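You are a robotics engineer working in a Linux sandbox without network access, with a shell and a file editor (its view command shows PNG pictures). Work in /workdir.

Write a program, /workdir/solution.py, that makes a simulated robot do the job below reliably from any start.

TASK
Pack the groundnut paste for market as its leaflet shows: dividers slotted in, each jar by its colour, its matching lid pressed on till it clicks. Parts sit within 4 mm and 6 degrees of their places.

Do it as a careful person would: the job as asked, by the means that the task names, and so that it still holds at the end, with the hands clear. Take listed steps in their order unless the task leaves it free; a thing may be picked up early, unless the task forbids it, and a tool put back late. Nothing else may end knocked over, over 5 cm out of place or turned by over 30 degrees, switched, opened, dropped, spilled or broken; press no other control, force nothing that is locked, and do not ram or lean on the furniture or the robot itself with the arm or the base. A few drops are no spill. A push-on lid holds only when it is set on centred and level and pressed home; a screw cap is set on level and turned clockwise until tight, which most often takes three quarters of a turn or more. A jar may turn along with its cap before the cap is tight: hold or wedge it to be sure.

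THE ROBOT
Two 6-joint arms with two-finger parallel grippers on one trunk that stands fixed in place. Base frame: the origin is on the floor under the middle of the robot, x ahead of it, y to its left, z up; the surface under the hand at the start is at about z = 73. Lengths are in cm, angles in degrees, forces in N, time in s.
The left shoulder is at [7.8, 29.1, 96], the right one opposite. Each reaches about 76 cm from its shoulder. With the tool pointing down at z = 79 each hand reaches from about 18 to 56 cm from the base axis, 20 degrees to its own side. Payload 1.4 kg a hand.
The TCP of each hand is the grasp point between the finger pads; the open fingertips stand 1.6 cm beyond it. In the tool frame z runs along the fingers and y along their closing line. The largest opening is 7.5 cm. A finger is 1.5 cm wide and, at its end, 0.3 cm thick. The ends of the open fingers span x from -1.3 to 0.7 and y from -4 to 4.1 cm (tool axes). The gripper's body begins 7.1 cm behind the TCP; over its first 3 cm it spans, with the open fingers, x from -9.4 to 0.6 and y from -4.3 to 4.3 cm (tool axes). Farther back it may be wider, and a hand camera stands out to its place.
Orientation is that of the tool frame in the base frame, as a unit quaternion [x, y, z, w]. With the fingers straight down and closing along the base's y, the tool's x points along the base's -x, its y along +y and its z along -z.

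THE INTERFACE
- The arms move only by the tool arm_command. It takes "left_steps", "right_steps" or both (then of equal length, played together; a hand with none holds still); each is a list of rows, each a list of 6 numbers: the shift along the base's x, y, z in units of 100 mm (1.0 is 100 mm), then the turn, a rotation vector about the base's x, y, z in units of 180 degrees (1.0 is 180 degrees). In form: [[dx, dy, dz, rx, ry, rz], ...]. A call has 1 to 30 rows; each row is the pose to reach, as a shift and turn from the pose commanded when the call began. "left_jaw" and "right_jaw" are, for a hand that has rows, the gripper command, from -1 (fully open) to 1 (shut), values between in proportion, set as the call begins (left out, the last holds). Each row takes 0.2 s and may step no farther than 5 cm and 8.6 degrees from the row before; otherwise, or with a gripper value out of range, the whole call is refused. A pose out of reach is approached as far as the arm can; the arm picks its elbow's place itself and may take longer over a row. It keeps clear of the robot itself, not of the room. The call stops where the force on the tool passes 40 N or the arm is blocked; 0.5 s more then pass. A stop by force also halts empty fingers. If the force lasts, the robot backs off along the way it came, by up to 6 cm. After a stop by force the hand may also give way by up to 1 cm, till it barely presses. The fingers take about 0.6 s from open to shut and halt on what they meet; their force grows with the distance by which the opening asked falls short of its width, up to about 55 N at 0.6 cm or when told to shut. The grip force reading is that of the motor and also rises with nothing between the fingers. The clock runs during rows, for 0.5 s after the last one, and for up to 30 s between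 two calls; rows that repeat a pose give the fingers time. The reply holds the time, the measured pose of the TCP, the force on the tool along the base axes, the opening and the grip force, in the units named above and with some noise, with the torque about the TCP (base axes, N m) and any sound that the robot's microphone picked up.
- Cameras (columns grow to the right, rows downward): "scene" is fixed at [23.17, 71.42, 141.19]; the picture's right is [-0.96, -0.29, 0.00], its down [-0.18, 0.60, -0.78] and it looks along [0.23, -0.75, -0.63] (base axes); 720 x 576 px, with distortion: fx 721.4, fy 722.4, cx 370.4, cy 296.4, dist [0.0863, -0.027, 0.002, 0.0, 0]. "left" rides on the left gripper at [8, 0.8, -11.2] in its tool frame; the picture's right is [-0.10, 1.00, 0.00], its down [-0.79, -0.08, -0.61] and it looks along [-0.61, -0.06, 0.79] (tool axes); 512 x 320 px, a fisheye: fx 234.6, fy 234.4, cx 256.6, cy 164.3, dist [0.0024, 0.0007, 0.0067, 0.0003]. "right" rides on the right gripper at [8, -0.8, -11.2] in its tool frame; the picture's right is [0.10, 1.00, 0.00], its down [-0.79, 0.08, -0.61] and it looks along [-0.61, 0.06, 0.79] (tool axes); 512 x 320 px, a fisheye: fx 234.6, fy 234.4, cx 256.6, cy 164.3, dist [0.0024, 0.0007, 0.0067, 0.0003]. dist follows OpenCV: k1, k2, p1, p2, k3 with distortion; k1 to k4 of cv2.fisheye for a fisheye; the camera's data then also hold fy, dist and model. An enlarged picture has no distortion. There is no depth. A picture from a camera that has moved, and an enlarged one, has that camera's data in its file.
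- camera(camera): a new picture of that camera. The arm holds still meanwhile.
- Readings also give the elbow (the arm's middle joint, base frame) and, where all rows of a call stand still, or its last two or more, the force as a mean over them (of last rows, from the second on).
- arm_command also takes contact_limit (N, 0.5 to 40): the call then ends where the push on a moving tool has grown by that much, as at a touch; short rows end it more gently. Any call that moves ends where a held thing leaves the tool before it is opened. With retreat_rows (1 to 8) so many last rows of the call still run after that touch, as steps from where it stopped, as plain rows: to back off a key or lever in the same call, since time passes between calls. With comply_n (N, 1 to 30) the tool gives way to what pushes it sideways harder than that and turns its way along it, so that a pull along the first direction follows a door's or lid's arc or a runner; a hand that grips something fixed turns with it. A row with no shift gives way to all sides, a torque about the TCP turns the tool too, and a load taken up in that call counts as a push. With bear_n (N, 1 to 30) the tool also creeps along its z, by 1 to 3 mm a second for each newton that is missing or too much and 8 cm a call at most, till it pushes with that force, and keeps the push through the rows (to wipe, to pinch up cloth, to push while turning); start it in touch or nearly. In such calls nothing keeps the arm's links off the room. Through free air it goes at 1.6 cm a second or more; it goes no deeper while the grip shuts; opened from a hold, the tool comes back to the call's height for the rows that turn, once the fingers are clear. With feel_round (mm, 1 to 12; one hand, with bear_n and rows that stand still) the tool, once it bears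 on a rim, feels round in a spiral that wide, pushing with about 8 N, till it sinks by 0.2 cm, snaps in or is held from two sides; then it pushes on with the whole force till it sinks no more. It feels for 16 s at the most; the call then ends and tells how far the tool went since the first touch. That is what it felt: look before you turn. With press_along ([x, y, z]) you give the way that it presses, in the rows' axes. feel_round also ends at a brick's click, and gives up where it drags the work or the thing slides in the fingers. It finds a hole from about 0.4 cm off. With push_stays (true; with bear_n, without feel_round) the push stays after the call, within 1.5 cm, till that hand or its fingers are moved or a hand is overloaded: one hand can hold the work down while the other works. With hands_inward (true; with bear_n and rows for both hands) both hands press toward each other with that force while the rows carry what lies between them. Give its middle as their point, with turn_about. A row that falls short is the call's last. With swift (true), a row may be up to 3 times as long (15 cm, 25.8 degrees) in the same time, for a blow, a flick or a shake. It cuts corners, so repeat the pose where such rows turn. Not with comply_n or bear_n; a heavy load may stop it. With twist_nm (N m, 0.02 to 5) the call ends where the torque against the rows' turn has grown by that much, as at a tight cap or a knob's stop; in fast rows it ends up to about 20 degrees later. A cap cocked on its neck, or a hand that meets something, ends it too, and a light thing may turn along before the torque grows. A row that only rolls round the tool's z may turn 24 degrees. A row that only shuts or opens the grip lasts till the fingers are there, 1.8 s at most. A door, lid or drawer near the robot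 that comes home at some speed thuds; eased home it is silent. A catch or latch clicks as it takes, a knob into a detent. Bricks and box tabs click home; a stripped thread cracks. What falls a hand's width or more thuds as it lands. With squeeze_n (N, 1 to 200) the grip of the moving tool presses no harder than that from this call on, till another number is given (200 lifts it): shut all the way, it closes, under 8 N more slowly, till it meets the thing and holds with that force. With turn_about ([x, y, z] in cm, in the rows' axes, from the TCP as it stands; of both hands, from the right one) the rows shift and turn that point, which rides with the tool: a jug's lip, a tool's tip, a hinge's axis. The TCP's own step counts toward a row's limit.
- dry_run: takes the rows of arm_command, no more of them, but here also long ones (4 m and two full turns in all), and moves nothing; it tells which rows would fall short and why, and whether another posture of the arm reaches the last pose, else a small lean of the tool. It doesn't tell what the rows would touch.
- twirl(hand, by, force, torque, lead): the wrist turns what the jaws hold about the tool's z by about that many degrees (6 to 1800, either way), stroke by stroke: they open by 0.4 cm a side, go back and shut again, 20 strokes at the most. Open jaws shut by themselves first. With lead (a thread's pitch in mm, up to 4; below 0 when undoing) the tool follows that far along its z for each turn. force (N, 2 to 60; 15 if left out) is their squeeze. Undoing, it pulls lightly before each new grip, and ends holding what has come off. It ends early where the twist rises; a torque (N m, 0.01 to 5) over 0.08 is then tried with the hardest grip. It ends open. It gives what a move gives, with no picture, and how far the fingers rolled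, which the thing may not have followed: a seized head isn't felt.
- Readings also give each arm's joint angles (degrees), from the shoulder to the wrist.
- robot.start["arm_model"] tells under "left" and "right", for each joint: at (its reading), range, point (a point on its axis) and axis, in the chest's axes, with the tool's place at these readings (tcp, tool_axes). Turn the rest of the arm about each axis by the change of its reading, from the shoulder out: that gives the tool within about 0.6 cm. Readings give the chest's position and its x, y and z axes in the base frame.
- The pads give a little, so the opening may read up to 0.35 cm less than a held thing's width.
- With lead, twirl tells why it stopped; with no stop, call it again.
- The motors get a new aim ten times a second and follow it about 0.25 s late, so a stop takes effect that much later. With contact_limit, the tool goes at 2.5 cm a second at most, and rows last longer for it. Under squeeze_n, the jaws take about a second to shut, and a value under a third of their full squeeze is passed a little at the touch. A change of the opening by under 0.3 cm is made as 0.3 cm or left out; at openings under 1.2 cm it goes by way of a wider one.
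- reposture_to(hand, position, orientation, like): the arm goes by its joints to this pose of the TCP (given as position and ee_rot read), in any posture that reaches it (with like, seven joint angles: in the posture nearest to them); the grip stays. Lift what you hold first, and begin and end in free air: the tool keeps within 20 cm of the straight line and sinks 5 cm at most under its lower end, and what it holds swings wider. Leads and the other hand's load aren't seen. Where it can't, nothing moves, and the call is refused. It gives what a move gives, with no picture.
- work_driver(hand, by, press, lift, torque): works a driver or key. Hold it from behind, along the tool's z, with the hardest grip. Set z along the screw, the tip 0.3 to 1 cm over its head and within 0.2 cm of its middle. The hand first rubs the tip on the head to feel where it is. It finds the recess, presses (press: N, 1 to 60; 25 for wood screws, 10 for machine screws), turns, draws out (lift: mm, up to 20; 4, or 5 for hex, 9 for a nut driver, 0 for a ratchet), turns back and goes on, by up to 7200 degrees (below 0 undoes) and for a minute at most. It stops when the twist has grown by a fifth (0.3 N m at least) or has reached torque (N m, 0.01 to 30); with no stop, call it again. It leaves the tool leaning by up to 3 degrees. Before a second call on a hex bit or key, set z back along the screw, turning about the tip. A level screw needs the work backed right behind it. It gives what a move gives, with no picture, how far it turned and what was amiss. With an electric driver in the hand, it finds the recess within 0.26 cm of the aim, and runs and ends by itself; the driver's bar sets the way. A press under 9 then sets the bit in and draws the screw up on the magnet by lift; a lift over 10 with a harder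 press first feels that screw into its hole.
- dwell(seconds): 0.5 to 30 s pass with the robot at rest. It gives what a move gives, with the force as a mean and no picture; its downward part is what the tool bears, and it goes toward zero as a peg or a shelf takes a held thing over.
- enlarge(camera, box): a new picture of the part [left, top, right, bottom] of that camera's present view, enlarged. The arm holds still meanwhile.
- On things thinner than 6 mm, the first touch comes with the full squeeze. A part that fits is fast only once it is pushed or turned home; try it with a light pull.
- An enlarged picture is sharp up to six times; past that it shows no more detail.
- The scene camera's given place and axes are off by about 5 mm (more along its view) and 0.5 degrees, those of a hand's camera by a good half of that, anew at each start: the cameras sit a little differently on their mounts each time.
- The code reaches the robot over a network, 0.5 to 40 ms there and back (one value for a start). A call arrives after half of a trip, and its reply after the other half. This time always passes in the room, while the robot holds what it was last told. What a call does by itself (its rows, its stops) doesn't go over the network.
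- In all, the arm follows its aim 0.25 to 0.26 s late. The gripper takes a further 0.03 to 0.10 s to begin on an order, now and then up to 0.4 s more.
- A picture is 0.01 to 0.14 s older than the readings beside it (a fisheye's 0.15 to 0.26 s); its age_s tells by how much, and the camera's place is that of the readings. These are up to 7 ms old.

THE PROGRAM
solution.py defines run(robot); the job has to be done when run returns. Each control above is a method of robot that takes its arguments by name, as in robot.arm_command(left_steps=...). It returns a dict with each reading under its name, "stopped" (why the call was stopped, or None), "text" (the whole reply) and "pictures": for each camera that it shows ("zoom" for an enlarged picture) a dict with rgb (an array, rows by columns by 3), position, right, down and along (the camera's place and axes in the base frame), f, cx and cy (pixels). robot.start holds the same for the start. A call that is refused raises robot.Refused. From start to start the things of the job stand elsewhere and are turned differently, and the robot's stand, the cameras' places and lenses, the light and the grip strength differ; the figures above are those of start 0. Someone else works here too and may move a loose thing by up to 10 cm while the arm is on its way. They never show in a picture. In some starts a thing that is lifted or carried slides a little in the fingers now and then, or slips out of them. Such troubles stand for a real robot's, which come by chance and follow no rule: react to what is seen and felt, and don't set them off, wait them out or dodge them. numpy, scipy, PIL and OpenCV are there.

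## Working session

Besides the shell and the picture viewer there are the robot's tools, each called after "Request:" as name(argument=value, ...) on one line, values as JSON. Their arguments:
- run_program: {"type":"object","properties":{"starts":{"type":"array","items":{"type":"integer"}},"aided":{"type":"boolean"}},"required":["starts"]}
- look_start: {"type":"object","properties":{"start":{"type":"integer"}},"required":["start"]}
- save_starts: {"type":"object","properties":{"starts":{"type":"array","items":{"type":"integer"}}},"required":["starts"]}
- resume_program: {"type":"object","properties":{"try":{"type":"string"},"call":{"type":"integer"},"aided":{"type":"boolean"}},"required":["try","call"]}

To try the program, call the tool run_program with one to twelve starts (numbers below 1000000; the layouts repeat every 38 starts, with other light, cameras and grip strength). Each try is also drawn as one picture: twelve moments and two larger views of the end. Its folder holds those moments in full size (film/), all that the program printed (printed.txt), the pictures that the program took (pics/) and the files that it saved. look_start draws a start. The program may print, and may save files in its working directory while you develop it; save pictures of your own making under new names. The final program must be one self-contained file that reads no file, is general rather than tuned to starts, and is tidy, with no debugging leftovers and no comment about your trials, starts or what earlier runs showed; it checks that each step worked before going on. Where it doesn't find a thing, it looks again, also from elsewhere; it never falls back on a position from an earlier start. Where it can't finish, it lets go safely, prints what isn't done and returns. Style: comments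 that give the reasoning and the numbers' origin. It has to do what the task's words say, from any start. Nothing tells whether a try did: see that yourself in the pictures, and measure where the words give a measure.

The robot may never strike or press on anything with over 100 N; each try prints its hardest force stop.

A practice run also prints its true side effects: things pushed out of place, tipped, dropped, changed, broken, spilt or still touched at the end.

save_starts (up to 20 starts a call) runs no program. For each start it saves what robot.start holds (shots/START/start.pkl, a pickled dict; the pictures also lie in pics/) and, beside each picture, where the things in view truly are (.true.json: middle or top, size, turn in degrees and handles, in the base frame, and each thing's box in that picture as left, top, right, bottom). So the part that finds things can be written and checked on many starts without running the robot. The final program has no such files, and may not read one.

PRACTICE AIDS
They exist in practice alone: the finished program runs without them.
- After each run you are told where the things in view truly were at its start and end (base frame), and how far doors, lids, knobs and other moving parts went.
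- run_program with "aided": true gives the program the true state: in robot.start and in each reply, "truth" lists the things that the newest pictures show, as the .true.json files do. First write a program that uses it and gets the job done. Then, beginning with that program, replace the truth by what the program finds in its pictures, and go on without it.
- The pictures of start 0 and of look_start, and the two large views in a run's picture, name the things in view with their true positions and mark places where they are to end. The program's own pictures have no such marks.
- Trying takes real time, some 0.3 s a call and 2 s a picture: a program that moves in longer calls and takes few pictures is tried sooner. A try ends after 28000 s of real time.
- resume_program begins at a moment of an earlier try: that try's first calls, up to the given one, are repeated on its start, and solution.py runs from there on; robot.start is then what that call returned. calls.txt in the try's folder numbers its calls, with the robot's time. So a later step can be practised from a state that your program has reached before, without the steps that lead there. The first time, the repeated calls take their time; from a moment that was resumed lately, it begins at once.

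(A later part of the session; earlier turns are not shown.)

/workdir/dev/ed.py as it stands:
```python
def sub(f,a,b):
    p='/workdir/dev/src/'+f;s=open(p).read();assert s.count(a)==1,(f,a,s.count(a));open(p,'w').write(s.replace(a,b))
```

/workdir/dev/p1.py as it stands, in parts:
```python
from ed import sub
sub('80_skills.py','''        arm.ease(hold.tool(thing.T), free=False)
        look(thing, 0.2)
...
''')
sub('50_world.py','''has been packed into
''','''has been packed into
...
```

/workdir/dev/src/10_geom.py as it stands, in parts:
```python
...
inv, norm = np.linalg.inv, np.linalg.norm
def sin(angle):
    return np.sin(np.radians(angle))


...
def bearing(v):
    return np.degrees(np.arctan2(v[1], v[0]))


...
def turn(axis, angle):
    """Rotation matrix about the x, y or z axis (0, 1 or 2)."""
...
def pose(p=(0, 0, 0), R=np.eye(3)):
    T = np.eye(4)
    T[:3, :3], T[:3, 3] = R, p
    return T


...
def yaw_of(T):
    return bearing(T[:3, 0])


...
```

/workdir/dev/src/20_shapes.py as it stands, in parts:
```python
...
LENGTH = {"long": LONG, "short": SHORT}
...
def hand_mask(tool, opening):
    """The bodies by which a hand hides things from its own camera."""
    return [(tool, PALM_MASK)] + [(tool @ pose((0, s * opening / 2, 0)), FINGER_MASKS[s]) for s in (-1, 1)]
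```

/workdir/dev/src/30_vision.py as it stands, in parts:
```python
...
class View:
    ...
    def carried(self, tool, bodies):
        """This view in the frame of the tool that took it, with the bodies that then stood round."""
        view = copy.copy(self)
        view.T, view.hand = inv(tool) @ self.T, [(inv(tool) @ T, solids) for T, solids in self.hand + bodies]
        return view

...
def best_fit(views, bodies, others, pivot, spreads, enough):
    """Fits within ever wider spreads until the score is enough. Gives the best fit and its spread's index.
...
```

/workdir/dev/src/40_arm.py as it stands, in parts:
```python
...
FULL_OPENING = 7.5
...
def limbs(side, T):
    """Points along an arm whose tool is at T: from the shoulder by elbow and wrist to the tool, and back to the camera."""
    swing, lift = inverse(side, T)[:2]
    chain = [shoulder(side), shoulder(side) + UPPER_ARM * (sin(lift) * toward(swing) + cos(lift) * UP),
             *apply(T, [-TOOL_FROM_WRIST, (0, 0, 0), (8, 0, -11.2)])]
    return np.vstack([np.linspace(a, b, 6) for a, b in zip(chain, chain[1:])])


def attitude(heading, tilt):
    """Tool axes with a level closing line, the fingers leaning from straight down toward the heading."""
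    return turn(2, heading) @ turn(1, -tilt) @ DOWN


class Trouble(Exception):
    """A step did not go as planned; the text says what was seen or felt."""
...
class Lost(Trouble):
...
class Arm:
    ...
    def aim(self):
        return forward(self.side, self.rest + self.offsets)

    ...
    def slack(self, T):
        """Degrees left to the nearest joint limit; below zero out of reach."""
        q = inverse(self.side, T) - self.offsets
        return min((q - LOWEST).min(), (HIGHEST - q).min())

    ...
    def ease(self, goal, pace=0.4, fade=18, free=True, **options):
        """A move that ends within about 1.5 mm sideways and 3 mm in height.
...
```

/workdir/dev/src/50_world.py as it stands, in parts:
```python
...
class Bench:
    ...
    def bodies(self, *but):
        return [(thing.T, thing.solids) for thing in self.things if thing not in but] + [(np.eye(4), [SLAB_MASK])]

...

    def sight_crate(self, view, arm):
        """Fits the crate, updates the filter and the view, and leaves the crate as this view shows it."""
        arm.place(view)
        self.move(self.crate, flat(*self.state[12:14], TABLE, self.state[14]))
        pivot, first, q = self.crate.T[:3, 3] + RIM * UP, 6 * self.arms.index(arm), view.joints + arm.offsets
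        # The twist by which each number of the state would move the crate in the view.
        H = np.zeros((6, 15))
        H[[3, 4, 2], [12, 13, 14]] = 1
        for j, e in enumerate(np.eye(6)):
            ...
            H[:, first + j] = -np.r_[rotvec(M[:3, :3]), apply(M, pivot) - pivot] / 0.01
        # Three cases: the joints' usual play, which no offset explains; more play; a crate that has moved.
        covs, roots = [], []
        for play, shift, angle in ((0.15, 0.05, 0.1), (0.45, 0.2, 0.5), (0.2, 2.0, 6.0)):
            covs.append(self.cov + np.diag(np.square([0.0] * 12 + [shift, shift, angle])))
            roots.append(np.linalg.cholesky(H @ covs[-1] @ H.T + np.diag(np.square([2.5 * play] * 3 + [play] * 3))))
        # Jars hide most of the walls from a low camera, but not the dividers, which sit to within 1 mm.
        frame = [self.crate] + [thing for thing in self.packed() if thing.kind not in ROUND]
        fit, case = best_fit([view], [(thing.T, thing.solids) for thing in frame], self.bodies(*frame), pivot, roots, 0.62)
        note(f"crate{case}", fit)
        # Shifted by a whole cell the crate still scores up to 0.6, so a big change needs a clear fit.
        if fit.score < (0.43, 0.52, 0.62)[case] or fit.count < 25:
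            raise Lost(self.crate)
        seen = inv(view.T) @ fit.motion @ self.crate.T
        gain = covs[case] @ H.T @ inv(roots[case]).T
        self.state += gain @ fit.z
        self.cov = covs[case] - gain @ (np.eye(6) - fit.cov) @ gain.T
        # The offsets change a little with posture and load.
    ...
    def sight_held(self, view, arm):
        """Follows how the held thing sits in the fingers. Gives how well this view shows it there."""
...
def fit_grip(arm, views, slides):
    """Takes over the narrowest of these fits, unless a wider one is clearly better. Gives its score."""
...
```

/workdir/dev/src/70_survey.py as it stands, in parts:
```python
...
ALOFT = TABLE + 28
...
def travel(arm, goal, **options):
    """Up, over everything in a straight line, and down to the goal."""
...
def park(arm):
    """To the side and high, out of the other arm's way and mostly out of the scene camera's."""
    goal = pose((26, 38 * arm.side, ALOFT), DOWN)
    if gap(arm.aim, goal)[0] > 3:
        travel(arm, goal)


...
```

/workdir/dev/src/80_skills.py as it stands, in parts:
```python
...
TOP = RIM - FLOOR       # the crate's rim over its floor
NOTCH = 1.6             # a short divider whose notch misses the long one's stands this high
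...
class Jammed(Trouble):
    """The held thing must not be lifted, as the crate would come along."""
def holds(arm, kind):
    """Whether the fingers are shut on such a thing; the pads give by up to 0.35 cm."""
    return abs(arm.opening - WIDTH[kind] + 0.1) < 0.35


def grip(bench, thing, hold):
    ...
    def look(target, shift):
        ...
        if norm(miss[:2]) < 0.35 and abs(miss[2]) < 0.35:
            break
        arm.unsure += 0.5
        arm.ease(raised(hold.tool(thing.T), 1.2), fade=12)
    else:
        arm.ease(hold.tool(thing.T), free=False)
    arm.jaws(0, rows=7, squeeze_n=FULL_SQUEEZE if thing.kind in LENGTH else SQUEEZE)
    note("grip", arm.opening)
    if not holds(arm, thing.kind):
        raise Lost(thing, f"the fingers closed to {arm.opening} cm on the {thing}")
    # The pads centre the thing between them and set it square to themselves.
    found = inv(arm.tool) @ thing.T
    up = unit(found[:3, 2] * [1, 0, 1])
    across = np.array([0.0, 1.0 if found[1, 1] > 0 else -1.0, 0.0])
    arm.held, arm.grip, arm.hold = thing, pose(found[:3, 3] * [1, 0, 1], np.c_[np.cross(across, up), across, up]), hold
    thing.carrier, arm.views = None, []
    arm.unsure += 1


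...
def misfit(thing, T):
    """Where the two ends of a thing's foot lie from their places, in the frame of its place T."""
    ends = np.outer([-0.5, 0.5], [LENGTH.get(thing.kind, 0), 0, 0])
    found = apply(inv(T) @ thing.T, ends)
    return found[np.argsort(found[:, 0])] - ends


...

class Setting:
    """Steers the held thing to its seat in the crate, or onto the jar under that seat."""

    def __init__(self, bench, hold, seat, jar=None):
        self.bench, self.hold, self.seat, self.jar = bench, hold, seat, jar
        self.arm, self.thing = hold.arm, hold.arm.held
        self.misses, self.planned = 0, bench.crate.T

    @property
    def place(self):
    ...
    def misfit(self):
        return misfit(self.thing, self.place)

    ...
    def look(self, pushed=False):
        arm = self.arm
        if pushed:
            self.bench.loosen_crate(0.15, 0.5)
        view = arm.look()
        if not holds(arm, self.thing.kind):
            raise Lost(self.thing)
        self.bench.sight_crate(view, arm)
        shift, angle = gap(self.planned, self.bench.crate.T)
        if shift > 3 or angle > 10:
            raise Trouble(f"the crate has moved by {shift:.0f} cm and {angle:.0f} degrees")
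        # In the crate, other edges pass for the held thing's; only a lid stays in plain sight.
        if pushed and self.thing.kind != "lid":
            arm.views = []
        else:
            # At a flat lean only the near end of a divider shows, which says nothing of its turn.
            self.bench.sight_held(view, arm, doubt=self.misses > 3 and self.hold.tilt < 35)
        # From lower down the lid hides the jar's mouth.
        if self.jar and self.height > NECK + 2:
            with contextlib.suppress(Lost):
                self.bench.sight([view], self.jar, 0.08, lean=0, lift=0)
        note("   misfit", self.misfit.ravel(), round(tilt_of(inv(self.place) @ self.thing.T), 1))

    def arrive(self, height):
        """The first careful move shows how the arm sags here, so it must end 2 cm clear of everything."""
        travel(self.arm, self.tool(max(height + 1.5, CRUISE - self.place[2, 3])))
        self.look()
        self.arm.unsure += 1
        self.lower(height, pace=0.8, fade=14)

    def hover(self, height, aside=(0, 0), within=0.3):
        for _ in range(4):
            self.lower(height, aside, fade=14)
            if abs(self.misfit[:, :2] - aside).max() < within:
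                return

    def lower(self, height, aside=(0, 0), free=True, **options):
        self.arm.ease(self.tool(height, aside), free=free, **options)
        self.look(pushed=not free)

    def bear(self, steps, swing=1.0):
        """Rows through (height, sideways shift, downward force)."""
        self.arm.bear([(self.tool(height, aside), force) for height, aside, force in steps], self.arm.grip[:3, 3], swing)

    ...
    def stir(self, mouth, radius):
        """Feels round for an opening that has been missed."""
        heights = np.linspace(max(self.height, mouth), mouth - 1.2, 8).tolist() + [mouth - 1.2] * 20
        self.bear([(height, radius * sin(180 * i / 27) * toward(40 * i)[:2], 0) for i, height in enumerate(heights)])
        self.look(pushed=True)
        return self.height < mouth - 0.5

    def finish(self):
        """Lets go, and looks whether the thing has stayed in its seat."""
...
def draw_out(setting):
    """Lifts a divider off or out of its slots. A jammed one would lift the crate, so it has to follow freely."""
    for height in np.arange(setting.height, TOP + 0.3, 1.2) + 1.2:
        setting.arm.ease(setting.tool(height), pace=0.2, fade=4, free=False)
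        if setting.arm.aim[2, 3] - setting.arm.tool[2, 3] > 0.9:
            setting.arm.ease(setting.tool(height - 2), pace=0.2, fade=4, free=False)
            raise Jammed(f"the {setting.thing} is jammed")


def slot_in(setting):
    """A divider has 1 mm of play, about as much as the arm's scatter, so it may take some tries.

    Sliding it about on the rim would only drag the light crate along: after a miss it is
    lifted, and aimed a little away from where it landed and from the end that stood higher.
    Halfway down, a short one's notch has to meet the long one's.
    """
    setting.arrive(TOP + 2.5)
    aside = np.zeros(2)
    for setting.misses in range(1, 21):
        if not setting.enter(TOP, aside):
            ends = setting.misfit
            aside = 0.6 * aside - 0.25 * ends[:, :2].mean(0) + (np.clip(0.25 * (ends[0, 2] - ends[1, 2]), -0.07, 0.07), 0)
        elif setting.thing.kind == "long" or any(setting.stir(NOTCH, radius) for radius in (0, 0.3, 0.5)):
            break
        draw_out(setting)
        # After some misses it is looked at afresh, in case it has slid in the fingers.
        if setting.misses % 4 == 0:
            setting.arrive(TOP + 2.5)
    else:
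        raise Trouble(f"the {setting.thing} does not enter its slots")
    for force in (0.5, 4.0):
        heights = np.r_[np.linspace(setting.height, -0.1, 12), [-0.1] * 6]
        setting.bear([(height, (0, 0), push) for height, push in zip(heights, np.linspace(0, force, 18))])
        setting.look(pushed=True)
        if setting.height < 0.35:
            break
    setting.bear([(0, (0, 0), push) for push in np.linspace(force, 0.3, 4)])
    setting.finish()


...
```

```bash
cd /workdir/dev; cat src/85_fetch.py src/90_job.py; cat dbg.py
```

```text
# ---------------------------------------------------------------------------
# Bringing near what stands too far
# ---------------------------------------------------------------------------

# The costs of holds that lean by about 37, 48 and 53 degrees. Beyond the first, the camera looks too flat
# to find a slot; beyond the second, to judge a grasp well; at the third it all but touches the table.
HARD_SLOT, HARD_TAKE, FLAT_TAKE = 2.2, 6.0, 8.0
NO_HOLD = 20.0
# Nothing may end over 5 cm from where it stood.
MOST_SHIFT = 4.2
# Where the crate's walls are whole, between the slots.
WALLS = ([flat(x, s * (CRATE_Y - WIDTH["wall"] / 2), 0) for x in (-CELL_X, 0, CELL_X) for s in (-1, 1)]
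         + [flat(s * (CRATE_X - WIDTH["wall"] / 2), y, 0, 90) for y in (-CELL_Y, CELL_Y) for s in (-1, 1)])


def effort(bench, thing, T, opening, keys=None):
    return min((hold.cost for hold in best_holds(bench, thing, T, opening, keys).values()), default=NO_HOLD)


def slot_effort(bench, T):
    """The cost of the hardest divider still to go in, were the crate at T."""
    costs, held = [], {arm.held: arm.hold for arm in bench.arms}
    for kind, _, seats in STEPS[:2]:
        for divider, seat in zip(bench.loose(kind), bench.open_seats(kind, seats)):
            # The crate must not bar the way to the rack either, even if the map is 1 cm off.
            with bench.imagine(bench.crate, shifted(T, unit((divider.T - T)[:3, 3]))):
                keys = [held[divider].key] if divider in held else list(best_holds(bench, divider, divider.T, TAKE[kind]))
            with bench.imagine(bench.crate, T):
                costs.append(effort(bench, divider, T @ seat, LEAVE[kind], keys))
    return max(costs)


def later_effort(bench, thing, T):
    """The cost of taking a jar or lid at T once the other jars are all in the crate."""
    with bench.only([other for other in bench.things if other.kind != "jar"] + [Thing("load", bench.crate.T)]):
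        return effort(bench, thing, T, FULL_OPENING)


def way_is_free(bench, thing, goal):
    """Whether the crate or a lid can slide there. Jars and lids need 1 cm to spare, for the fingers."""
    foot = [JAR_R * toward(a) for a in range(0, 360, 30)] if thing.kind in ROUND else list(itertools.product(
        np.linspace(-CRATE_X, CRATE_X, 15), np.linspace(-CRATE_Y, CRATE_Y, 11), [0]))
    swept = np.vstack([apply(between(thing.T, goal, t), foot) + UP for t in np.linspace(0.3, 1, 8)])
    return all(distance(swept, [other]).min() > (1 if other.kind in ROUND else 0.3)
               for other in bench.things if other not in bench.family(thing))


def wall_hold(bench, goal):
    """The best hold of one of the crate's walls that also works at the goal: (wall, hold)."""
    ways, keys = [(np.inf, None, None)], [(arm, tilt, 0.0) for arm in bench.arms if not arm.held for tilt in TILTS]
    for place in WALLS:
        wall = Thing("wall", bench.crate.T @ place, carrier=bench.crate)
        takes = best_holds(bench, wall, wall.T, TAKE["wall"], keys)
        with bench.imagine(bench.crate, goal):
            leaves = best_holds(bench, wall, goal @ place, LEAVE["wall"], list(takes))
        cost, first, second = cheapest(takes, leaves)
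        if first and abs(wrap(first.heading - second.heading)) < 45:
            ways.append((cost, wall, first))
    return min(ways, key=lambda way: way[0])[1:]


def crate_goals(bench):
    """Where the crate can slide to, turned by up to 24 degrees from how it stood at first: (cost, goal)."""
    for length, angle, yaw in itertools.product((1.5, 3, MOST_SHIFT), range(90, 271, 20), range(-24, 25, 8)):
        goal = shifted(bench.crate.home, length * toward(angle)) @ flat(0, 0, 0, yaw)
        if way_is_free(bench, bench.crate, goal):
            yield length / 20 + abs(yaw) / 60, goal


def slide(bench, handle, hold, goal):
    """Slides the crate by a wall, or the rack by a divider."""
    arm, carrier = hold.arm, handle.carrier
    note("PLAN", "shift " + carrier.kind, (goal - carrier.T)[:2, 3], np.array([wrap(yaw_of(goal) - yaw_of(carrier.T))]), hold.arm.name, hold.tilt)
    motion = goal @ inv(upright(carrier.T))
    grip(bench, handle, hold)
    try:
        handle.carrier = carrier
        arm.ease(motion @ arm.aim, pace=0.3, fade=8, free=False)
    finally:
        bench.move(carrier, motion @ carrier.T)
        let_go(arm, LEAVE[handle.kind])


def shift_crate(bench, goals):
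    """Slides the crate to the first of these goals that a hand can bring it to. Tells whether there was one."""
    for goal in goals:
        wall, hold = wall_hold(bench, goal)
        if hold:
            with bench.only(bench.things + [wall]):
                slide(bench, wall, hold, goal)
            bench.put_crate(goal)
            bench.loosen_crate(1.0, 4.0)
            bench.sight_crate(overhead(bench, hold.arm, bench.crate), hold.arm)
            note("DONE", gap(upright(bench.crate.T), goal))
            return True
    return False


def push_near_rack(bench):
    """Slides the rack outward if a divider stands too close to the robot. Tells whether it did."""
    rack, = bench.all("rack")
    dividers, goal = bench.family(rack)[1:], shifted(rack.home, MOST_SHIFT * toward(0))
    # The map may be 1.5 cm off.
    with bench.imagine(rack, shifted(rack.T, -1.5 * toward(0))):
        barred = any(effort(bench, divider, divider.T, TAKE[divider.kind]) == NO_HOLD for divider in dividers)
    if barred and rack.T[0, 3] < min(goal[0, 3] - 1.5, SLAB_X + 15):
        for divider in dividers:
            holds = best_holds(bench, divider, divider.T, TAKE[divider.kind])
            if holds:
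                slide(bench, divider, easiest(holds), shifted(upright(rack.T), (goal - rack.T)[:3, 3] * [1, 0, 0]))
                bench.sight([easiest(holds).arm.look()], rack, 0.6)
                note("DONE", rack.T[:2, 3])
                return True
    return False


def fetch_far_crate(bench):
    """A hand can lean along a divider only, which adds little reach across it. Tells whether the crate was moved."""
    now = slot_effort(bench, upright(bench.crate.T))
    if now < HARD_SLOT:
        return False
    ranked = sorted(((cost + slot_effort(bench, goal), goal) for cost, goal in crate_goals(bench)), key=lambda entry: entry[0])
    note("hardest", now, [round(cost, 1) for cost, _ in ranked[:3]])
    return shift_crate(bench, [goal for cost, goal in ranked if cost < now - 0.5])


def touch(bench, thing, shift):
    """The best way to lay shut fingertips on a jar or lid all along its way: (cost, arm, tool pose, fingertip).

    Rolled on its side the hand can lie much flatter, as its camera is then clear
    of the table; and a finger's flat end draws a thing along, where its corner slips.
    """
    points, radii = hand_points(0)
    others, best = [other for other in bench.things if other is not thing], (np.inf, None, None, None)
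    # A jar is pressed on the side that trails, which keeps it from toppling. A lid is
    # low enough to be pressed short of its middle, but from 1 cm on it would tip.
    top, shorts = upright(thing.T)[:3, 3] + thing.height * UP, (0, 0.5, 1.0)
    if thing.kind == "jar":
        top, shorts = top - 1.2 * unit(shift), (0,)
    for arm, tilt, roll, swing, short in itertools.product(
            bench.arms, (34, 40, 46, 51, 56, 60, 64, 68, 72), (-87, 87), (0, -15, 15, -30, 30), shorts):
        outward = bearing(top - shoulder(arm.side))
        R = attitude(outward + swing, tilt) @ turn(2, roll)
        tip = fingertip(R)
        tool = pose(top - short * toward(outward) - R @ tip, R)
        slack = min(arm.slack(tool), arm.slack(shifted(tool, shift)))
        cost = tilt / 20 + abs(swing) / 60 + short + max(0, 10 - slack) / 6
        if slack > 0 and cost < best[0]:
            way = [apply(tool, points) + t * shift for t in np.linspace(0, 1, 6)]
            free = min(room(placed, radii, others) for placed in way)
            cost += 2 * max(0, 1.2 - free) + max(trespass(bench, placed, radii, top[1]) for placed in way)
            if free > 0.4 and cost < best[0]:
                best = cost, arm, tool, tip
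    return best


def plan_drag(bench, thing):
    """How to drag a jar or lid to where it can be taken: (shift, arm, tool pose, fingertip), or None."""
    ranked, best = [], (np.inf, None)
    for length, angle in itertools.product((4, 7, 10, 13), range(80, 281, 20)):
        goal = shifted(thing.T, length * toward(angle))
        if way_is_free(bench, thing, goal):
            cost = min(later_effort(bench, thing, goal), effort(bench, thing, goal, FULL_OPENING) + RELAY_COST)
            ranked.append((cost + length / 10, length * toward(angle)))
    for cost, shift in sorted(ranked, key=lambda entry: entry[0]):
        if cost > min(FLAT_TAKE, best[0] - 2):
            break
        strain, *way = touch(bench, thing, shift)
        best = min(best, (cost + strain, (shift, *way)), key=lambda entry: entry[0])
    return best[1]


def drag(bench, thing, shift, arm, tool, tip):
    """Shut fingertips reach 5 cm farther than a grasp, and draw along what they press on."""
    note("PLAN", "drag", thing.T[:2, 3], shift[:2], arm.name, round(180 - tilt_of(tool)))
    call_up(bench, arm)
    travel(arm, raised(tool, 7), opening=FULL_OPENING)
    mapped = thing.T
    bench.sight([arm.look()], thing, 1.0)
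    tool, start = shifted(tool, (thing.T - mapped)[:3, 3] * [1, 1, 0] - 0.3 * UP), thing.T
    arm.jaws(0, rows=7, squeeze_n=20)
    arm.ease(raised(tool, 1.5), fade=12)
    arm.ease(tool, pace=0.15, fade=4, free=False)
    # Without dither, which would let the fingers walk over it.
    arm.bear([(tool, force) for force in np.linspace(0, 5, 6)]
             + [(shifted(tool, t * shift), 5) for t in np.linspace(0, 1, round(norm(shift) / 0.4))], tip, swing=0)
    arm.ease(raised(arm.tool, 7), fade=4, free=False)
    arm.jaws(FULL_OPENING)
    thing.T = shifted(start, shift)
    bench.sight([arm.look()], thing, 1.0)
    note("DONE", thing.T[:2, 3])


def put_aside(bench, arm):
    _, _, hold, spot = relay(bench, arm.held, {arm.hold.key: arm.hold})
    if not hold:
        raise Trouble(f"there is no room to put the {arm.held} down")
    set_down(bench, hold, spot)


def carry_aside(bench, thing, hold):
    note("PLAN", "fetch", thing.T[:2, 3], np.r_[hold.cost], hold.arm.name, hold.tilt)
    take(bench, thing, hold)
    put_aside(bench, hold.arm)


def way_to_fetch(bench, thing, later):
    """A move that makes a thing easier to take than the cost `later`, as a function and its arguments; or None."""
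    takes = best_holds(bench, thing, thing.T, FULL_OPENING)
    now = easiest(takes).cost if takes else NO_HOLD
    plan = now > FLAT_TAKE and plan_drag(bench, thing)
    if plan:
        return drag, plan
    hold = now < later - 1 and relay(bench, thing, takes)[1]
    return (carry_aside, (hold,)) if hold else None


def ways_made(bench, thing):
    """Places for the crate that would let a hand by to a thing behind it, the farthest from that thing first."""
    def space(goal):
        return distance(thing.T[None, :3, 3] - 4 * toward(0) + UP, [Thing("crate", goal)])[0]

    for _, goal in sorted(crate_goals(bench), key=lambda entry: entry[0] - space(entry[1]))[:12]:
        with bench.imagine(bench.crate, goal):
            works = way_to_fetch(bench, thing, NO_HOLD) or later_effort(bench, thing, thing.T) < NO_HOLD
        if works:
            yield goal


def fetch_far_thing(bench):
    """Brings near a jar or lid that is too far, or that the full crate would bar. Tells whether it moved anything."""
    barred = []
    for thing in [thing for thing in bench.things if thing.kind in ROUND and not thing.carrier]:
        later = later_effort(bench, thing, thing.T)
        way = later > HARD_TAKE and way_to_fetch(bench, thing, later)
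        if way:
            way[0](bench, thing, *way[1])
            return True
        if later == NO_HOLD and distance(thing.T[None, :3, 3] + UP, [bench.crate])[0] < 14:
            barred.append(thing)
    return any(shift_crate(bench, ways_made(bench, thing)) for thing in barred)


# ---------------------------------------------------------------------------
# The job
# ---------------------------------------------------------------------------

# The task allows 4 mm, and the views from above are good to 1 mm, at worst to 2 mm.
# A jar that keeps coming to rest off its middle is allowed a little more each time.
WELL_CENTRED, PER_FIX = 0.25, 0.02


def choose(bench, things, seats):
    """Pairs things with seats so that all carries are easy, and gives the one to begin with: (thing, hold, seat)."""
    kind = things[0].kind
    leaves = [best_holds(bench, things[0], bench.crate.T @ seat, LEAVE[kind]) for seat in seats]
    takes = {thing: best_holds(bench, thing, thing.T, TAKE[kind]) for thing in things}
    # The near ones may be what is in the way of the far ones.
    things = [thing for thing in things if takes[thing]]
    if not things:
        raise Trouble(f"a {next(iter(takes))} is out of reach")
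    if not all(leaves):
        raise Trouble(f"the place of a {things[0]} is out of reach")
    costs = np.array([[cheapest(takes[thing], holds)[0] for holds in leaves] for thing in things])
    detours = np.add.outer([easiest(takes[thing]).cost for thing in things], [easiest(holds).cost for holds in leaves])
    detours += RELAY_COST + 0.8 if kind in ROUND else 100
    pairs = zip(*linear_sum_assignment(np.minimum(costs, detours)))
    # The far seats come first, as the hand would otherwise have to reach over full ones.
    i, j = max(pairs, key=lambda pair: (bench.crate.T @ seats[pair[1]])[0, 3] + easiest(leaves[pair[1]]).cost)
    thing = things[i]
    hold = route(bench, thing, takes[thing], leaves[j])[0]
    note("PLAN", thing, thing.T[:2, 3], seats[j][:2, 3], hold.arm.name, hold.tilt, hold.along, round(hold.heading), costs[i, j].round(1))
    return thing, hold, seats[j]


def deliver(bench, arm, seats):
    """Brings the held thing to one of these seats, or to the table if another hold would do much better."""
    thing, key = arm.held, arm.hold.key
    leaves = [best_holds(bench, thing, bench.crate.T @ seat, LEAVE[thing.kind]) for seat in seats]
    seat, holds = min(zip(seats, leaves), key=lambda pair: pair[1][key].cost if key in pair[1] else np.inf)
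    _, hold, spot = route(bench, thing, {key: arm.hold}, holds)
    if spot is not None:
        note("RELAY", spot[:2, 3])
        return set_down(bench, hold, spot)
    if thing.kind == "lid":
        return cap(Setting(bench, hold, seat, min(bench.all("jar"), key=lambda jar: gap(jar.seat, seat)[0])))
    return (stand_in if thing.kind in ROUND else slot_in)(Setting(bench, hold, seat))


def straighten(bench):
    """Checks the jars from above, and sets right those that are amiss. Tells whether all were right."""
    inspect(bench)
    amiss = []
    for thing in bench.packed():
        off = misfit(thing, bench.crate.T @ thing.seat)[0]
        if thing.kind == "jar" and (off[2] > 0.5 or norm(off[:2]) > 0.9):
            thing.seat = None
            raise Trouble(f"a {thing} is not down in its cell")
        # Pressing a lid on shakes the other jars about, so they are centred once all have theirs.
        if thing.kind == "capped" and not bench.all("lid") and norm(off[:2]) > WELL_CENTRED + PER_FIX * thing.fixes:
            amiss.append(thing)
    for thing in amiss:
        thing.fixes += 1
        holds = best_holds(bench, thing, thing.T, TAKE[thing.kind])
        if not holds:
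            raise Trouble(f"the {thing} is out of reach")
        hold = easiest(holds)
        note("PLAN", "fix", thing.T[:2, 3], thing.seat[:2, 3], hold.arm.name, hold.tilt, hold.along, round(hold.heading), hold.cost)
        grip(bench, thing, hold)
        centre(Setting(bench, hold.arm.hold, thing.seat))
    return not amiss


def advance(bench, kind, colour, seats):
    """Does the next thing that a step needs. Tells whether the step is done and checked."""
    arm, seats = next((arm for arm in bench.arms if arm.held), None), bench.open_seats(kind, seats)
    if arm and arm.held.kind == "capped":
        stand_in(Setting(bench, arm.hold, arm.held.seat))
    elif arm and (arm.held.kind, arm.held.colour) == (kind, colour):
        if kind in ROUND or not fetch_far_crate(bench):
            deliver(bench, arm, seats)
    elif arm:
        put_aside(bench, arm)
    elif not seats:
        # Each divider was checked as it was let go.
        return kind not in ROUND or straighten(bench)
    elif not (fetch_far_thing(bench) if kind in ROUND else push_near_rack(bench) or fetch_far_crate(bench)):
        thing, hold, seat = choose(bench, bench.loose(kind, colour), seats)
        take(bench, thing, hold)
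        deliver(bench, hold.arm, [seat])
    return False


def recover(bench, trouble):
    """Gets the hands clear again, and brings the map up to date."""
    if isinstance(trouble, Lost):
        trouble.thing.missing = True
    for arm in bench.arms:
        if arm.held and not holds(arm, arm.held.kind):
            arm.held.missing, arm.held = True, None
        if arm.held and isinstance(trouble, Jammed):
            arm.held.carrier = bench.crate
            let_go(arm, LEAVE[arm.held.kind])
        if lowest(arm, arm.tool) < CRUISE:
            if not arm.held:
                arm.jaws(min(FULL_OPENING, arm.opening + 1.2))
            arm.ease(raised(arm.tool, CRUISE - lowest(arm, arm.tool)), pace=0.6, fade=4, free=False)
    bench.loosen_crate(0.5, 2.0)
    for thing in bench.things:
        if thing.missing:
            find_again(bench, thing)
            thing.missing = False


def pack(bench, kind, colour, seats):
    """One step of the leaflet. Each trouble is reported, and the step goes on from what is then seen."""
    trouble = None
    for _ in range(8):
        try:
            if trouble:
                recover(bench, trouble)
            if any(advance(bench, kind, colour, seats) for _ in range(16)):
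                return
            break
        except Trouble as new:
            print(f"Trouble: {new}.")
            note("trouble", new)
            trouble = new
    raise Trouble(f"the step of the {Thing(kind, None, colour)}s")


def free_hand(bench, arm):
    """What a hand still holds is stood on a free spot, or else on what lies right under it."""
    with contextlib.suppress(Trouble):
        if arm.held.kind in ("jar", "lid"):
            put_aside(bench, arm)
        else:
            arm.glide([raised(arm.tool, TABLE - lowest(arm, arm.tool))], pace=0.4, contact_limit=8)
    if arm.held:
        let_go(arm, LEAVE[arm.held.kind])


def run(robot):
    bench, left = Bench(robot), list(STEPS)
    try:
        survey(bench)
        while left:
            pack(bench, *left[0])
            del left[0]
        print("The crate is packed.")
    except Trouble as trouble:
        print(f"Gave up on {trouble}. Not done:", ", ".join(f"{Thing(kind, None, colour)}s" for kind, colour, _ in left))
    for arm in sorted(bench.arms, key=lambda arm: not arm.held):
        with contextlib.suppress(Trouble):
            if arm.held:
                free_hand(bench, arm)
            park(arm)

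# ---- development only
np.set_printoptions(precision=2,suppress=True,linewidth=200)
import pickle,sys,time,traceback,re
_N=[0];_LOG=[];_B=[];_OUT=open('log.txt','w');_T0=time.time()
def _overlay(view,bodies,others):
    im=np.clip(view.rgb[:,:,::-1],0,255).astype('uint8').copy()
    o=Outline(view,bodies,others)
    if len(o.points):
        px,n,l,_=o.linearise(np.eye(4),np.zeros(3))
        for p,nn,ll,c in zip(px,n,l,o.coloured):
            t=np.array([-nn[1],nn[0]])*min(ll*.15,2)
            cv2.line(im,tuple(((p-t)*16).astype(int)),tuple(((p+t)*16).astype(int)),(0,255,0) if c else (255,255,0),1,16,4)
    return im
def log(*a): print(*a,file=_OUT,flush=True)
_print=print
def print(*a,**k):
    _print(*a,**k)
    if 'file' not in k: _print('PRINT',*a,file=_OUT,flush=True)
def note(*a):
    if len(a)>1 and isinstance(a[1],Fit):
        f=a[1]
        if a[0].startswith('find'): return
        _N[0]+=1
        log(f'    [{_N[0]}] {a[0]} score {f.score:.2f} n {f.count} z {norm(f.z):.1f}',f.spread@f.z)
        im=_overlay(f.views[-1],[(f.motion@T,s) for T,s in f.bodies],f.others)
        cv2.putText(im,f'{_N[0]} {a[0]} {f.score:.2f}',(3,14),0,.5,(0,255,0),1)
        cv2.imwrite(f'f{_N[0]:04d}.jpg',im,[1,80])
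    elif a[0]=='calibrated': log('calibrated',a[1].name,a[1].offsets,a[2].state[12:],'mount',(inv(a[1].given_mount)@a[1].mount)[:3,3])
    elif a[0]=='map':
        log('map',' '.join(f'{t}({t.T[0,3]:.0f},{t.T[1,3]:.0f})' for t in a[1].things));snap(a[1])
    elif a[0]=='inspect':
        b=a[1];L=_truth();C=[flat(*t['centre'][:2],t['foot_top_z'][0],t['yaw']) for t in L if 'crate' in t['name']];o=''
        for t in b.packed():
            if t.kind in ROUND:
                o+=f" {t.kind[0]}{(misfit(t,b.crate.T@t.seat)[0]*10).round().astype(int)}"
                if C: o+=str(min((apply(inv(C[0]@t.seat),q['centre'])[:2]*10 for q in L if 'paste jar' in q['name']),key=norm).round().astype(int))
        log('INSPECT',re.sub(r'\[ ','[',re.sub(' +',' ',o)))
    elif a[0]=='places': _B[1:]=[a]
    elif a[0]=='trouble':
        tb=traceback.extract_tb(a[1].__traceback__);log('TROUBLE',a[1],[(x.name,x.lineno) for x in tb][-4:],'call',_B[0].robot.n)
    elif a[0]=='   misfit': log(' ',*a,_true_misfit(sys._getframe(1).f_locals['self']),_B[0].robot.n)
    elif a[0]=='PLAN': log(*a,'call',_B[0].robot.n);snap(_B[0])
    else: log(' ',*a)
_locate=locate
def locate(*a):
    try: return _locate(*a)
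    finally: log('  places',_B[-1][1],' '.join(f'{w:.1f}x{n}({p[0]:.0f},{p[1]:.0f})' for w,n,p in _B[-1][2][:5]))
_play=Arm.play
def _p(self,path,opening=None,**o):
    try:_play(self,path,opening,**o)
    finally:
        r=self.reply;t=r['text']
        _LOG.append((self.side,self.rest.copy(),self.joints.copy(),r[self.name+'_wrist_force'],r[self.name+'_ft_torque'],r['clock'],len(path),bool(self.held)))
        snd=[l for l in t.split('\n') if 'heard' in l.lower()]
        if snd or r['stopped']: log('  SOUND/STOP',snd,r['stopped'],r['clock'],'call',self.robot.n)
Arm.play=_p
class Proxy:
    def __init__(s,r): s.r=r;s.n=0;s.start=r.start;s.Refused=r.Refused;s.truth=None
    def __getattr__(s,k):
        f=getattr(s.r,k)
        def g(**a):
            s.n+=1;r=f(**a);s.truth=r.get('truth') or s.truth;return r
        return g
_init=Bench.__init__
def _i(self,robot): _init(self,robot);_B[:1]=[self]
Bench.__init__=_i
def snap(b,prefix='s',**extra):
    T=b.things;ix=lambda t:None if t is None else T.index(t)
    seats=[s for st in STEPS for s in st[2]]
    d=dict(n=b.robot.n,state=b.state,cov=b.cov,zone=b.zone,home=[t.home for t in T],things=[(t.kind,t.T,t.colour,ix(t.carrier),next((i for i,s in enumerate(seats) if s is t.seat),None)) for t in T],
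      arms=[(a.rest,a.unsure,a.mount,a.given_mount,ix(a.held),a.grip,a.hold and (a.hold.kind,a.hold.tilt,a.hold.along,a.hold.heading)) for a in b.arms])
    pickle.dump(dict(d,**extra),open(f'{prefix}{b.robot.n}.pkl','wb'))
def unsnap(robot,path):
    d=pickle.load(open(path,'rb'));st=robot.start;seats=[s for x in STEPS for s in x[2]]
    pic=dict(position=(0,0,0),right=(1,0,0),down=(0,1,0),along=(0,0,1),f=1,cx=0,cy=0,rgb=np.zeros((4,4,3)))
    robot.start=dict(st,pictures=dict(left=pic,right=pic));b=Bench(robot);b.state[:]=d['state'];b.cov=d['cov'];b.zone=d['zone'];robot.n=d["n"]
    b.things=[Thing(k,T,c) for k,T,c,_,_ in d['things']];b.crate=b.all('crate')[0]
    for t,h in zip(b.things,d['home'] if isinstance(d['home'],list) else [d['home']]): t.home=h
    for t,(_,_,_,c,s) in zip(b.things,d['things']): t.carrier=None if c is None else b.things[c];t.seat=None if s is None else seats[s]
    for a,(a.rest,a.unsure,a.mount,a.given_mount,h,a.grip,ho) in zip(b.arms,d['arms']):
        a.held=None if h is None else b.things[h];a.hold=ho and Hold(ho[0],(a,ho[1],ho[2]),ho[3])
    return b
def _truth():
    L=_B[0].robot.truth
    return (L['things'] if isinstance(L,dict) else L) or []
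_look=Arm.look
def _l(self,wide=False):
    v=_look(self,wide);b=_B[0]
    if len(b.things)>10 and not wide:
        f=sys._getframe(1);snap(b,'L',arm=self.name,joints=v.joints,opening=self.opening,truth=_truth(),who=(f.f_code.co_name,f.f_back.f_code.co_name,f.f_back.f_back.f_code.co_name),pushed=f.f_locals.get('pushed'),N=_N[0])
    return v
Arm.look=_l
def _true_misfit(s):
    L=_truth();k=s.thing.kind
    C=[flat(*t['centre'][:2],t['foot_top_z'][0],t['yaw']) for t in L if 'crate' in t['name']]
    def near(kind,p): return min((t for t in L if kind in t['name'] and 'rack' not in t['name']),key=lambda t:norm(t['centre']-p),default=None)
    h=(3.1 if k=='capped' else s.thing.height/2);t=near('jar' if k=='capped' else k,apply(s.thing.T,h*UP))
    if not C or not t: return ''
    P=C[0]@s.seat
    if s.jar: P[:3,3]=near('jar',apply(s.jar.T,3.1*UP))['centre']+UP*(LID_SEAT-3.1)
    return f"TRUE {apply(inv(P),t['centre'])-h*UP} tilt {t['tilt']} dz {np.diff(t['foot_top_z'])[0]-2*h:.1f} EST {apply(inv(s.place)@s.thing.T,h*UP)-h*UP}"
def judge(robot):
    if not robot.truth: return
    b=_B[0];a=b.arms[1]
    try: list(lookouts(b,[a],[(10,0,0)]))
    except Exception as e: log('judge',e)
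    L=robot.truth;L=L['things'] if isinstance(L,dict) else L
    C=[flat(*t['centre'][:2],TABLE,t['yaw']) for t in L if 'crate' in t['name']]
    if not C: return log('JUDGE no crate')
    o='';n=0
    for t in L:
        k=[k for k in('long','short','lid','jar') if k in t['name']]
        if not k or 'rack' in t['name']: continue
        k=k[0];p=apply(inv(C[0]),t['centre'])-UP*{'jar':JAR_H,'lid':LID_H}.get(k,BOARD_H)/2
        e=min((p-s[:3,3] for st in STEPS if st[0]==k for s in st[2]),key=norm)
        if norm(e)<3: n+=1;o+=f' {k[0]}{norm(e[:2])*10:.0f}/{e[2]*10:.0f}'+('!' if norm(e)>.37 else '')
    log('JUDGE',n,o);park(a)
def guarded(f):
    def run(robot):
        robot=Proxy(robot)
        try: f(robot)
        except Exception as e:
            tb=traceback.extract_tb(e.__traceback__);print('FAILED',repr(e),[(x.name,x.lineno) for x in tb][-5:])
        judge(robot)
        pickle.dump(_LOG,open('log.pkl','wb'));log('END calls',robot.n,'clock',_LOG[-1][5] if _LOG else 0,'real',round(time.time()-_T0),'cpu',round(time.process_time()))
    return run
run=guarded(run)
```

```bash
cd /workdir/dev; cat ed.py res.sh x_res.py; cat sm.py | head -40; cat > t_ed.py <<'EOF'
from ed import sub
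# ---- world
sub('50_world.py','''    def sight_crate(self, view, arm):''','''    def sight_crate(self, view, arm, hiding=()):''')
sub('50_world.py','''        fit, case = best_fit([view], [(thing.T, thing.solids) for thing in frame], self.bodies(*frame), pivot, roots, 0.62)
''','''        others = self.bodies(*frame) + list(hiding)
        fit, case = best_fit([view], [(thing.T, thing.solids) for thing in frame], others, pivot, roots, 0.62)
''')
# ---- skills
sub('80_skills.py','''class Setting:
    """Steers''','''def look_from_side(bench, arm):
    """Has the other hand look how a divider that hangs over the crate has turned in the fingers."""
    helper, = (other for other in bench.arms if other is not arm)
    middle, working, ways = arm.held.T[:3, 3], limbs(arm.side, arm.tool), []
    for spot in itertools.product(range(22, 53, 5), helper.side * np.arange(16, 37, 4), [ALOFT]):
        heading, far = bearing(middle - spot), norm((middle - spot)[:2])
        # At this lean the crate shows under the fingers. Each arm is about 8 cm thick.
        goal = pose(spot, attitude(heading, 22))
        if helper.slack(goal) > 5 and norm(limbs(helper.side, goal)[:, None] - working, axis=-1).min() > 16:
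            ways.append((abs(sin(heading - yaw_of(arm.held.T))) - abs(far - 20) / 40, goal))
    if not ways:
        return
    # The two arms' errors differ, so the crate links their pictures.
    in_crate = inv(bench.crate.T) @ arm.tool
    with contextlib.suppress(Trouble):
        travel(helper, max(ways, key=lambda way: way[0])[1], opening=FULL_OPENING)
        view = helper.look(wide=True)
        bench.sight_crate(view, helper, hand_mask(arm.tool, arm.opening))
        tool = bench.crate.T @ in_crate
        fit_grip(arm, [view.carried(tool, hand_mask(tool, arm.opening))], (0.08, 0.4, 1.0))
        arm.views = []
    park(helper)


class Setting:
    """Steers''')
sub('80_skills.py','''        self.misses, self.planned = 0, bench.crate.T
''','''        self.planned = bench.crate.T
        # How well the held thing showed last, and at best; a divider's usual score is 0.68.
        self.clarity = self.clearest = 0.68

    @property
    def doubt(self):
        """A divider that turns in the fingers by 5 degrees loses 40 % of its score."""
        return self.thing.kind in LENGTH and self.clarity < 0.72 * self.clearest
''')
sub('80_skills.py','''            # At a flat lean only the near end of a divider shows, which says nothing of its turn.
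            self.bench.sight_held(view, arm, doubt=self.misses > 3 and self.hold.tilt < 35)
''','''            self.clarity = self.bench.sight_held(view, arm)
''')
sub('80_skills.py','''        self.look()
        self.arm.unsure += 1
''','''        self.look()
        if self.doubt:
            look_from_side(self.bench, self.arm)
            self.clearest = 0
            self.look()
        self.arm.unsure += 1
''')
sub('80_skills.py','''        for _ in range(4):
            self.lower(height, aside, fade=14)
            if abs(self.misfit[:, :2] - aside).max() < within:
                return
''','''        for _ in range(4):
            if self.doubt:
                self.arrive(height + 1.6)
            self.lower(height, aside, fade=14)
            self.clearest = max(self.clearest, self.clarity)
            if not self.doubt and abs(self.misfit[:, :2] - aside).max() < within:
                return
''')
sub('80_skills.py','''    for height in np.arange(setting.height, TOP + 0.3, 1.2) + 1.2:
        setting.arm.ease(setting.tool(height), pace=0.2, fade=4, free=False)
        if setting.arm.aim[2, 3] - setting.arm.tool[2, 3] > 0.9:
            setting.arm.ease(setting.tool(height - 2), pace=0.2, fade=4, free=False)
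            raise Jammed(f"the {setting.thing} is jammed")
''','''    arm, first, low = setting.arm, setting.height, setting.arm.tool
    for height in np.arange(first, TOP - 1, 1.2) + 1.2:
        arm.ease(setting.tool(height), pace=0.2, fade=4, free=False)
        # Friction makes a far-stretched arm lag too, so only a picture can tell.
        try:
            setting.look(pushed=True)
            follows = setting.height - first > (arm.tool - low)[2, 3] - 0.7
        except Lost:
            follows = not holds(arm, setting.thing.kind)
        if not follows:
            arm.ease(low, pace=0.2, fade=4, free=False)
            raise Jammed(f"the {setting.thing} is jammed")
    arm.ease(setting.tool(TOP + 1.4), pace=0.2, fade=4, free=False)


def push_down(setting):
    """Pushes a divider that has entered its slots to the floor. Tells whether it got there."""
    for force in (0.5, 4.0):
        heights = np.r_[np.linspace(setting.height, -0.1, 12), [-0.1] * 6]
        setting.bear([(height, (0, 0), push) for height, push in zip(heights, np.linspace(0, force, 18))])
        setting.look(pushed=True)
        if setting.height < 0.35:
            break
    setting.bear([(setting.height, (0, 0), push) for push in np.linspace(force, 0.3, 4)])
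    return setting.height < 0.6
''')
sub('80_skills.py','''    for setting.misses in range(1, 21):''','''    for misses in range(1, 21):''')
sub('80_skills.py','''any(setting.stir(NOTCH, radius) for radius in (0, 0.3, 0.5)):
            break
        draw_out(setting)
        # After some misses it is looked at afresh, in case it has slid in the fingers.
        if setting.misses % 4 == 0:
            setting.arrive(TOP + 2.5)
    else:
        raise Trouble(f"the {setting.thing} does not enter its slots")
    for force in (0.5, 4.0):
        heights = np.r_[np.linspace(setting.height, -0.1, 12), [-0.1] * 6]
        setting.bear([(height, (0, 0), push) for height, push in zip(heights, np.linspace(0, force, 18))])
        setting.look(pushed=True)
        if setting.height < 0.35:
            break
    setting.bear([(0, (0, 0), push) for push in np.linspace(force, 0.3, 4)])
    setting.finish()
''','''any(setting.stir(NOTCH, radius) for radius in (0, 0.3, 0.5)):
            if push_down(setting):
                return setting.finish()
        draw_out(setting)
        # So many misses raise the doubt that it has turned in the fingers.
        if misses % 4 == 0:
            setting.clearest = np.inf
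    raise Trouble(f"the {setting.thing} does not enter its slots")
''')
sub('80_skills.py','''    if not holds(arm, thing.kind):
        raise Lost(thing, f"the fingers''','''    if not holds(arm, thing.kind):
        bench.failures.append(hold.tool(thing.T))
        raise Lost(thing, f"the fingers''')
EOF
python3 t_ed.py && ./mk.sh dbg.py; grep -n "PLAN\|map" /workdir/runs/039_start18/log.txt | head; grep -n "PLAN\|map" /workdir/runs/039_start26/log.txt | head
```

```text
def sub(f,a,b):
    p='/workdir/dev/src/'+f;s=open(p).read();assert s.count(a)==1,(f,a,s.count(a));open(p,'w').write(s.replace(a,b))
#!/bin/bash
# res.sh run_start call [nsteps]: build a solution that resumes from a snapshot
cat > /workdir/dev/x_res.py <<F
def _r(robot):
    b=unsnap(robot,'/workdir/runs/$1/s$2.pkl')
    for l in [t for t in b.all('lid') if t.seat is not None]:
        j=min(b.all('jar'),key=lambda j:gap(j.seat,l.seat)[0]);c=Thing('capped',j.T,j.colour,b.crate);c.seat=j.seat
        b.things=[t for t in b.things if t not in(l,j)]+[c]
    for t in b.packed():
        if t.kind not in ROUND: t.T=b.crate.T@t.seat
    try:
        for st in [st for st in STEPS if b.open_seats(st[0],st[2]) and b.loose(st[0],st[1])][:${3:-9}]: pack(b,*st)
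    except Trouble as t: print('Not finished',t)
    for a in b.arms: park(a)
run=guarded(_r)
F
/workdir/dev/mk.sh dbg.py x_res.py
def _r(robot):
    b=unsnap(robot,'/workdir/runs/033_start26/s196.pkl')
    for t in b.packed():
        if t.kind not in ROUND: t.T=b.crate.T@t.seat
    try:
        while fetch_far_thing(b): log('TRUTH',[(t['centre'],t['tilt']) for t in _truth() if 'jar' in t['name'] and t['centre'][0]>62])
    except Trouble as t: print('Not finished',t)
    for a in b.arms: park(a)
run=guarded(_r)
import sys,glob,re
# compact summary of a batch
for d in sorted(glob.glob(f'/workdir/runs/{sys.argv[1]}_*'),key=lambda d:int(d.split('start')[1])):
    L=open(d+'/log.txt').read().split('\n');o=[];n=0;F=''
    for l in L:
        if l.startswith('PLAN'):
            m=re.match(r'PLAN (.*?) \[.*\] \[.*\] (\w+) (-?\d+)',l);o.append(' '+''.join(w[0] for w in m[1].split())+':'+m[2][0].upper()+m[3] if m else ' '+l[5:40]);n=0;F=''
        elif 'misfit' in l: n+=1
        elif l.startswith('  press'): F=l.split()[1]
        elif 'DONE' in l: o.append(f'/{n}'+(f'F{F}' if F else ''))
        elif 'RELAY' in l: o.append('>relay')
        elif l.startswith(('TROUBLE','JUDGE','END')+(('INSPECT',) if len(sys.argv)>2 else ())) or 'Gave up' in l or 'Not fin' in l or 'FAILED' in l or ('STOP' in l and 'snap' not in l): o.append('\n    '+re.sub(r'; the comm.*one','',re.sub(r"[\[\]()',]",'',l.strip()) if 'INSP' not in l else l)[:170]+'\n   ')
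    print(d.split('/')[-1],re.sub(r'\n\s*\n','\n',''.join(o)).rstrip())
22:map crate(55,8) leaflet(74,-1) rack(38,1) long divider(42,2) short divider(38,1) short divider(34,-1) red jar(51,24) red jar(38,32) red jar(64,25) yellow jar(39,21) yellow jar(54,33) yellow jar(67,11) red lid(41,-16) red lid(59,-21) red lid(62,-12) yellow lid(39,-24) yellow lid(68,0) yellow lid(74,-20)
23:PLAN long divider [42.09  2.37] [0. 0.] left 19 -5.0 -70 1.8 call 46
75:PLAN long divider [55.41  7.44] [0. 0.] left 26 -7.0 -90 3.4 call 116
107:PLAN long divider [55.41  6.64] [0. 0.] left 26 -7.0 -89 3.4 call 162
133:PLAN short divider [34.09 -1.15] [3.3 0. ] left 26 -2.6 -70 1.7 call 200
173:PLAN short divider [38.21  0.28] [-3.3  0. ] left 12 -2.6 -70 1.0 call 262
205:PLAN drag [67.72  0.09] [-1.22 -6.89] right 51 call 311
209:PLAN red jar [63.75 25.22] [6.6 3.3] left 32 0.0 -5 2.3 call 325
234:PLAN red jar [51.12 23.58] [-6.6  3.3] left 19 0.0 -8 0.9 call 361
263:PLAN red jar [38.4  31.99] [0.  3.3] left 26 0.0 4 1.9 call 405
19:map crate(63,5) leaflet(81,1) rack(43,6) long divider(48,5) short divider(43,6) short divider(39,6) red jar(39,34) red jar(59,22) red jar(72,27) yellow jar(58,28) yellow jar(42,22) yellow jar(76,11) red lid(50,-10) red lid(56,-23) red lid(75,-4) yellow lid(45,-24) yellow lid(63,-13) yellow lid(70,-20)
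21:PLAN shift crate [-2.7  -3.22] [16.] left 26 call 55
36:PLAN long divider [47.58  5.2 ] [0. 0.] left 32 -7.0 -95 5.2 call 82
42:PLAN shift crate [0.66 0.76] [0.62] left 19 call 88
52:PLAN shift crate [0.47 0.7 ] [0.93] left 19 call 105
64:PLAN shift crate [1.13 3.78] [-31.] left 26 call 127
74:PLAN long divider [48.46  4.17] [0. 0.] right 45 -7.0 84 7.5 call 146
100:PLAN short divider [44.73  4.93] [-3.3  0. ] left 26 -2.6 -96 2.7 call 185
120:PLAN short divider [63.61  7.81] [-3.3  0. ] left 32 -2.6 -17 2.8 call 216
134:PLAN short divider [39.45  4.9 ] [-3.3  0. ] left 26 -2.6 -96 2.4 call 242
```

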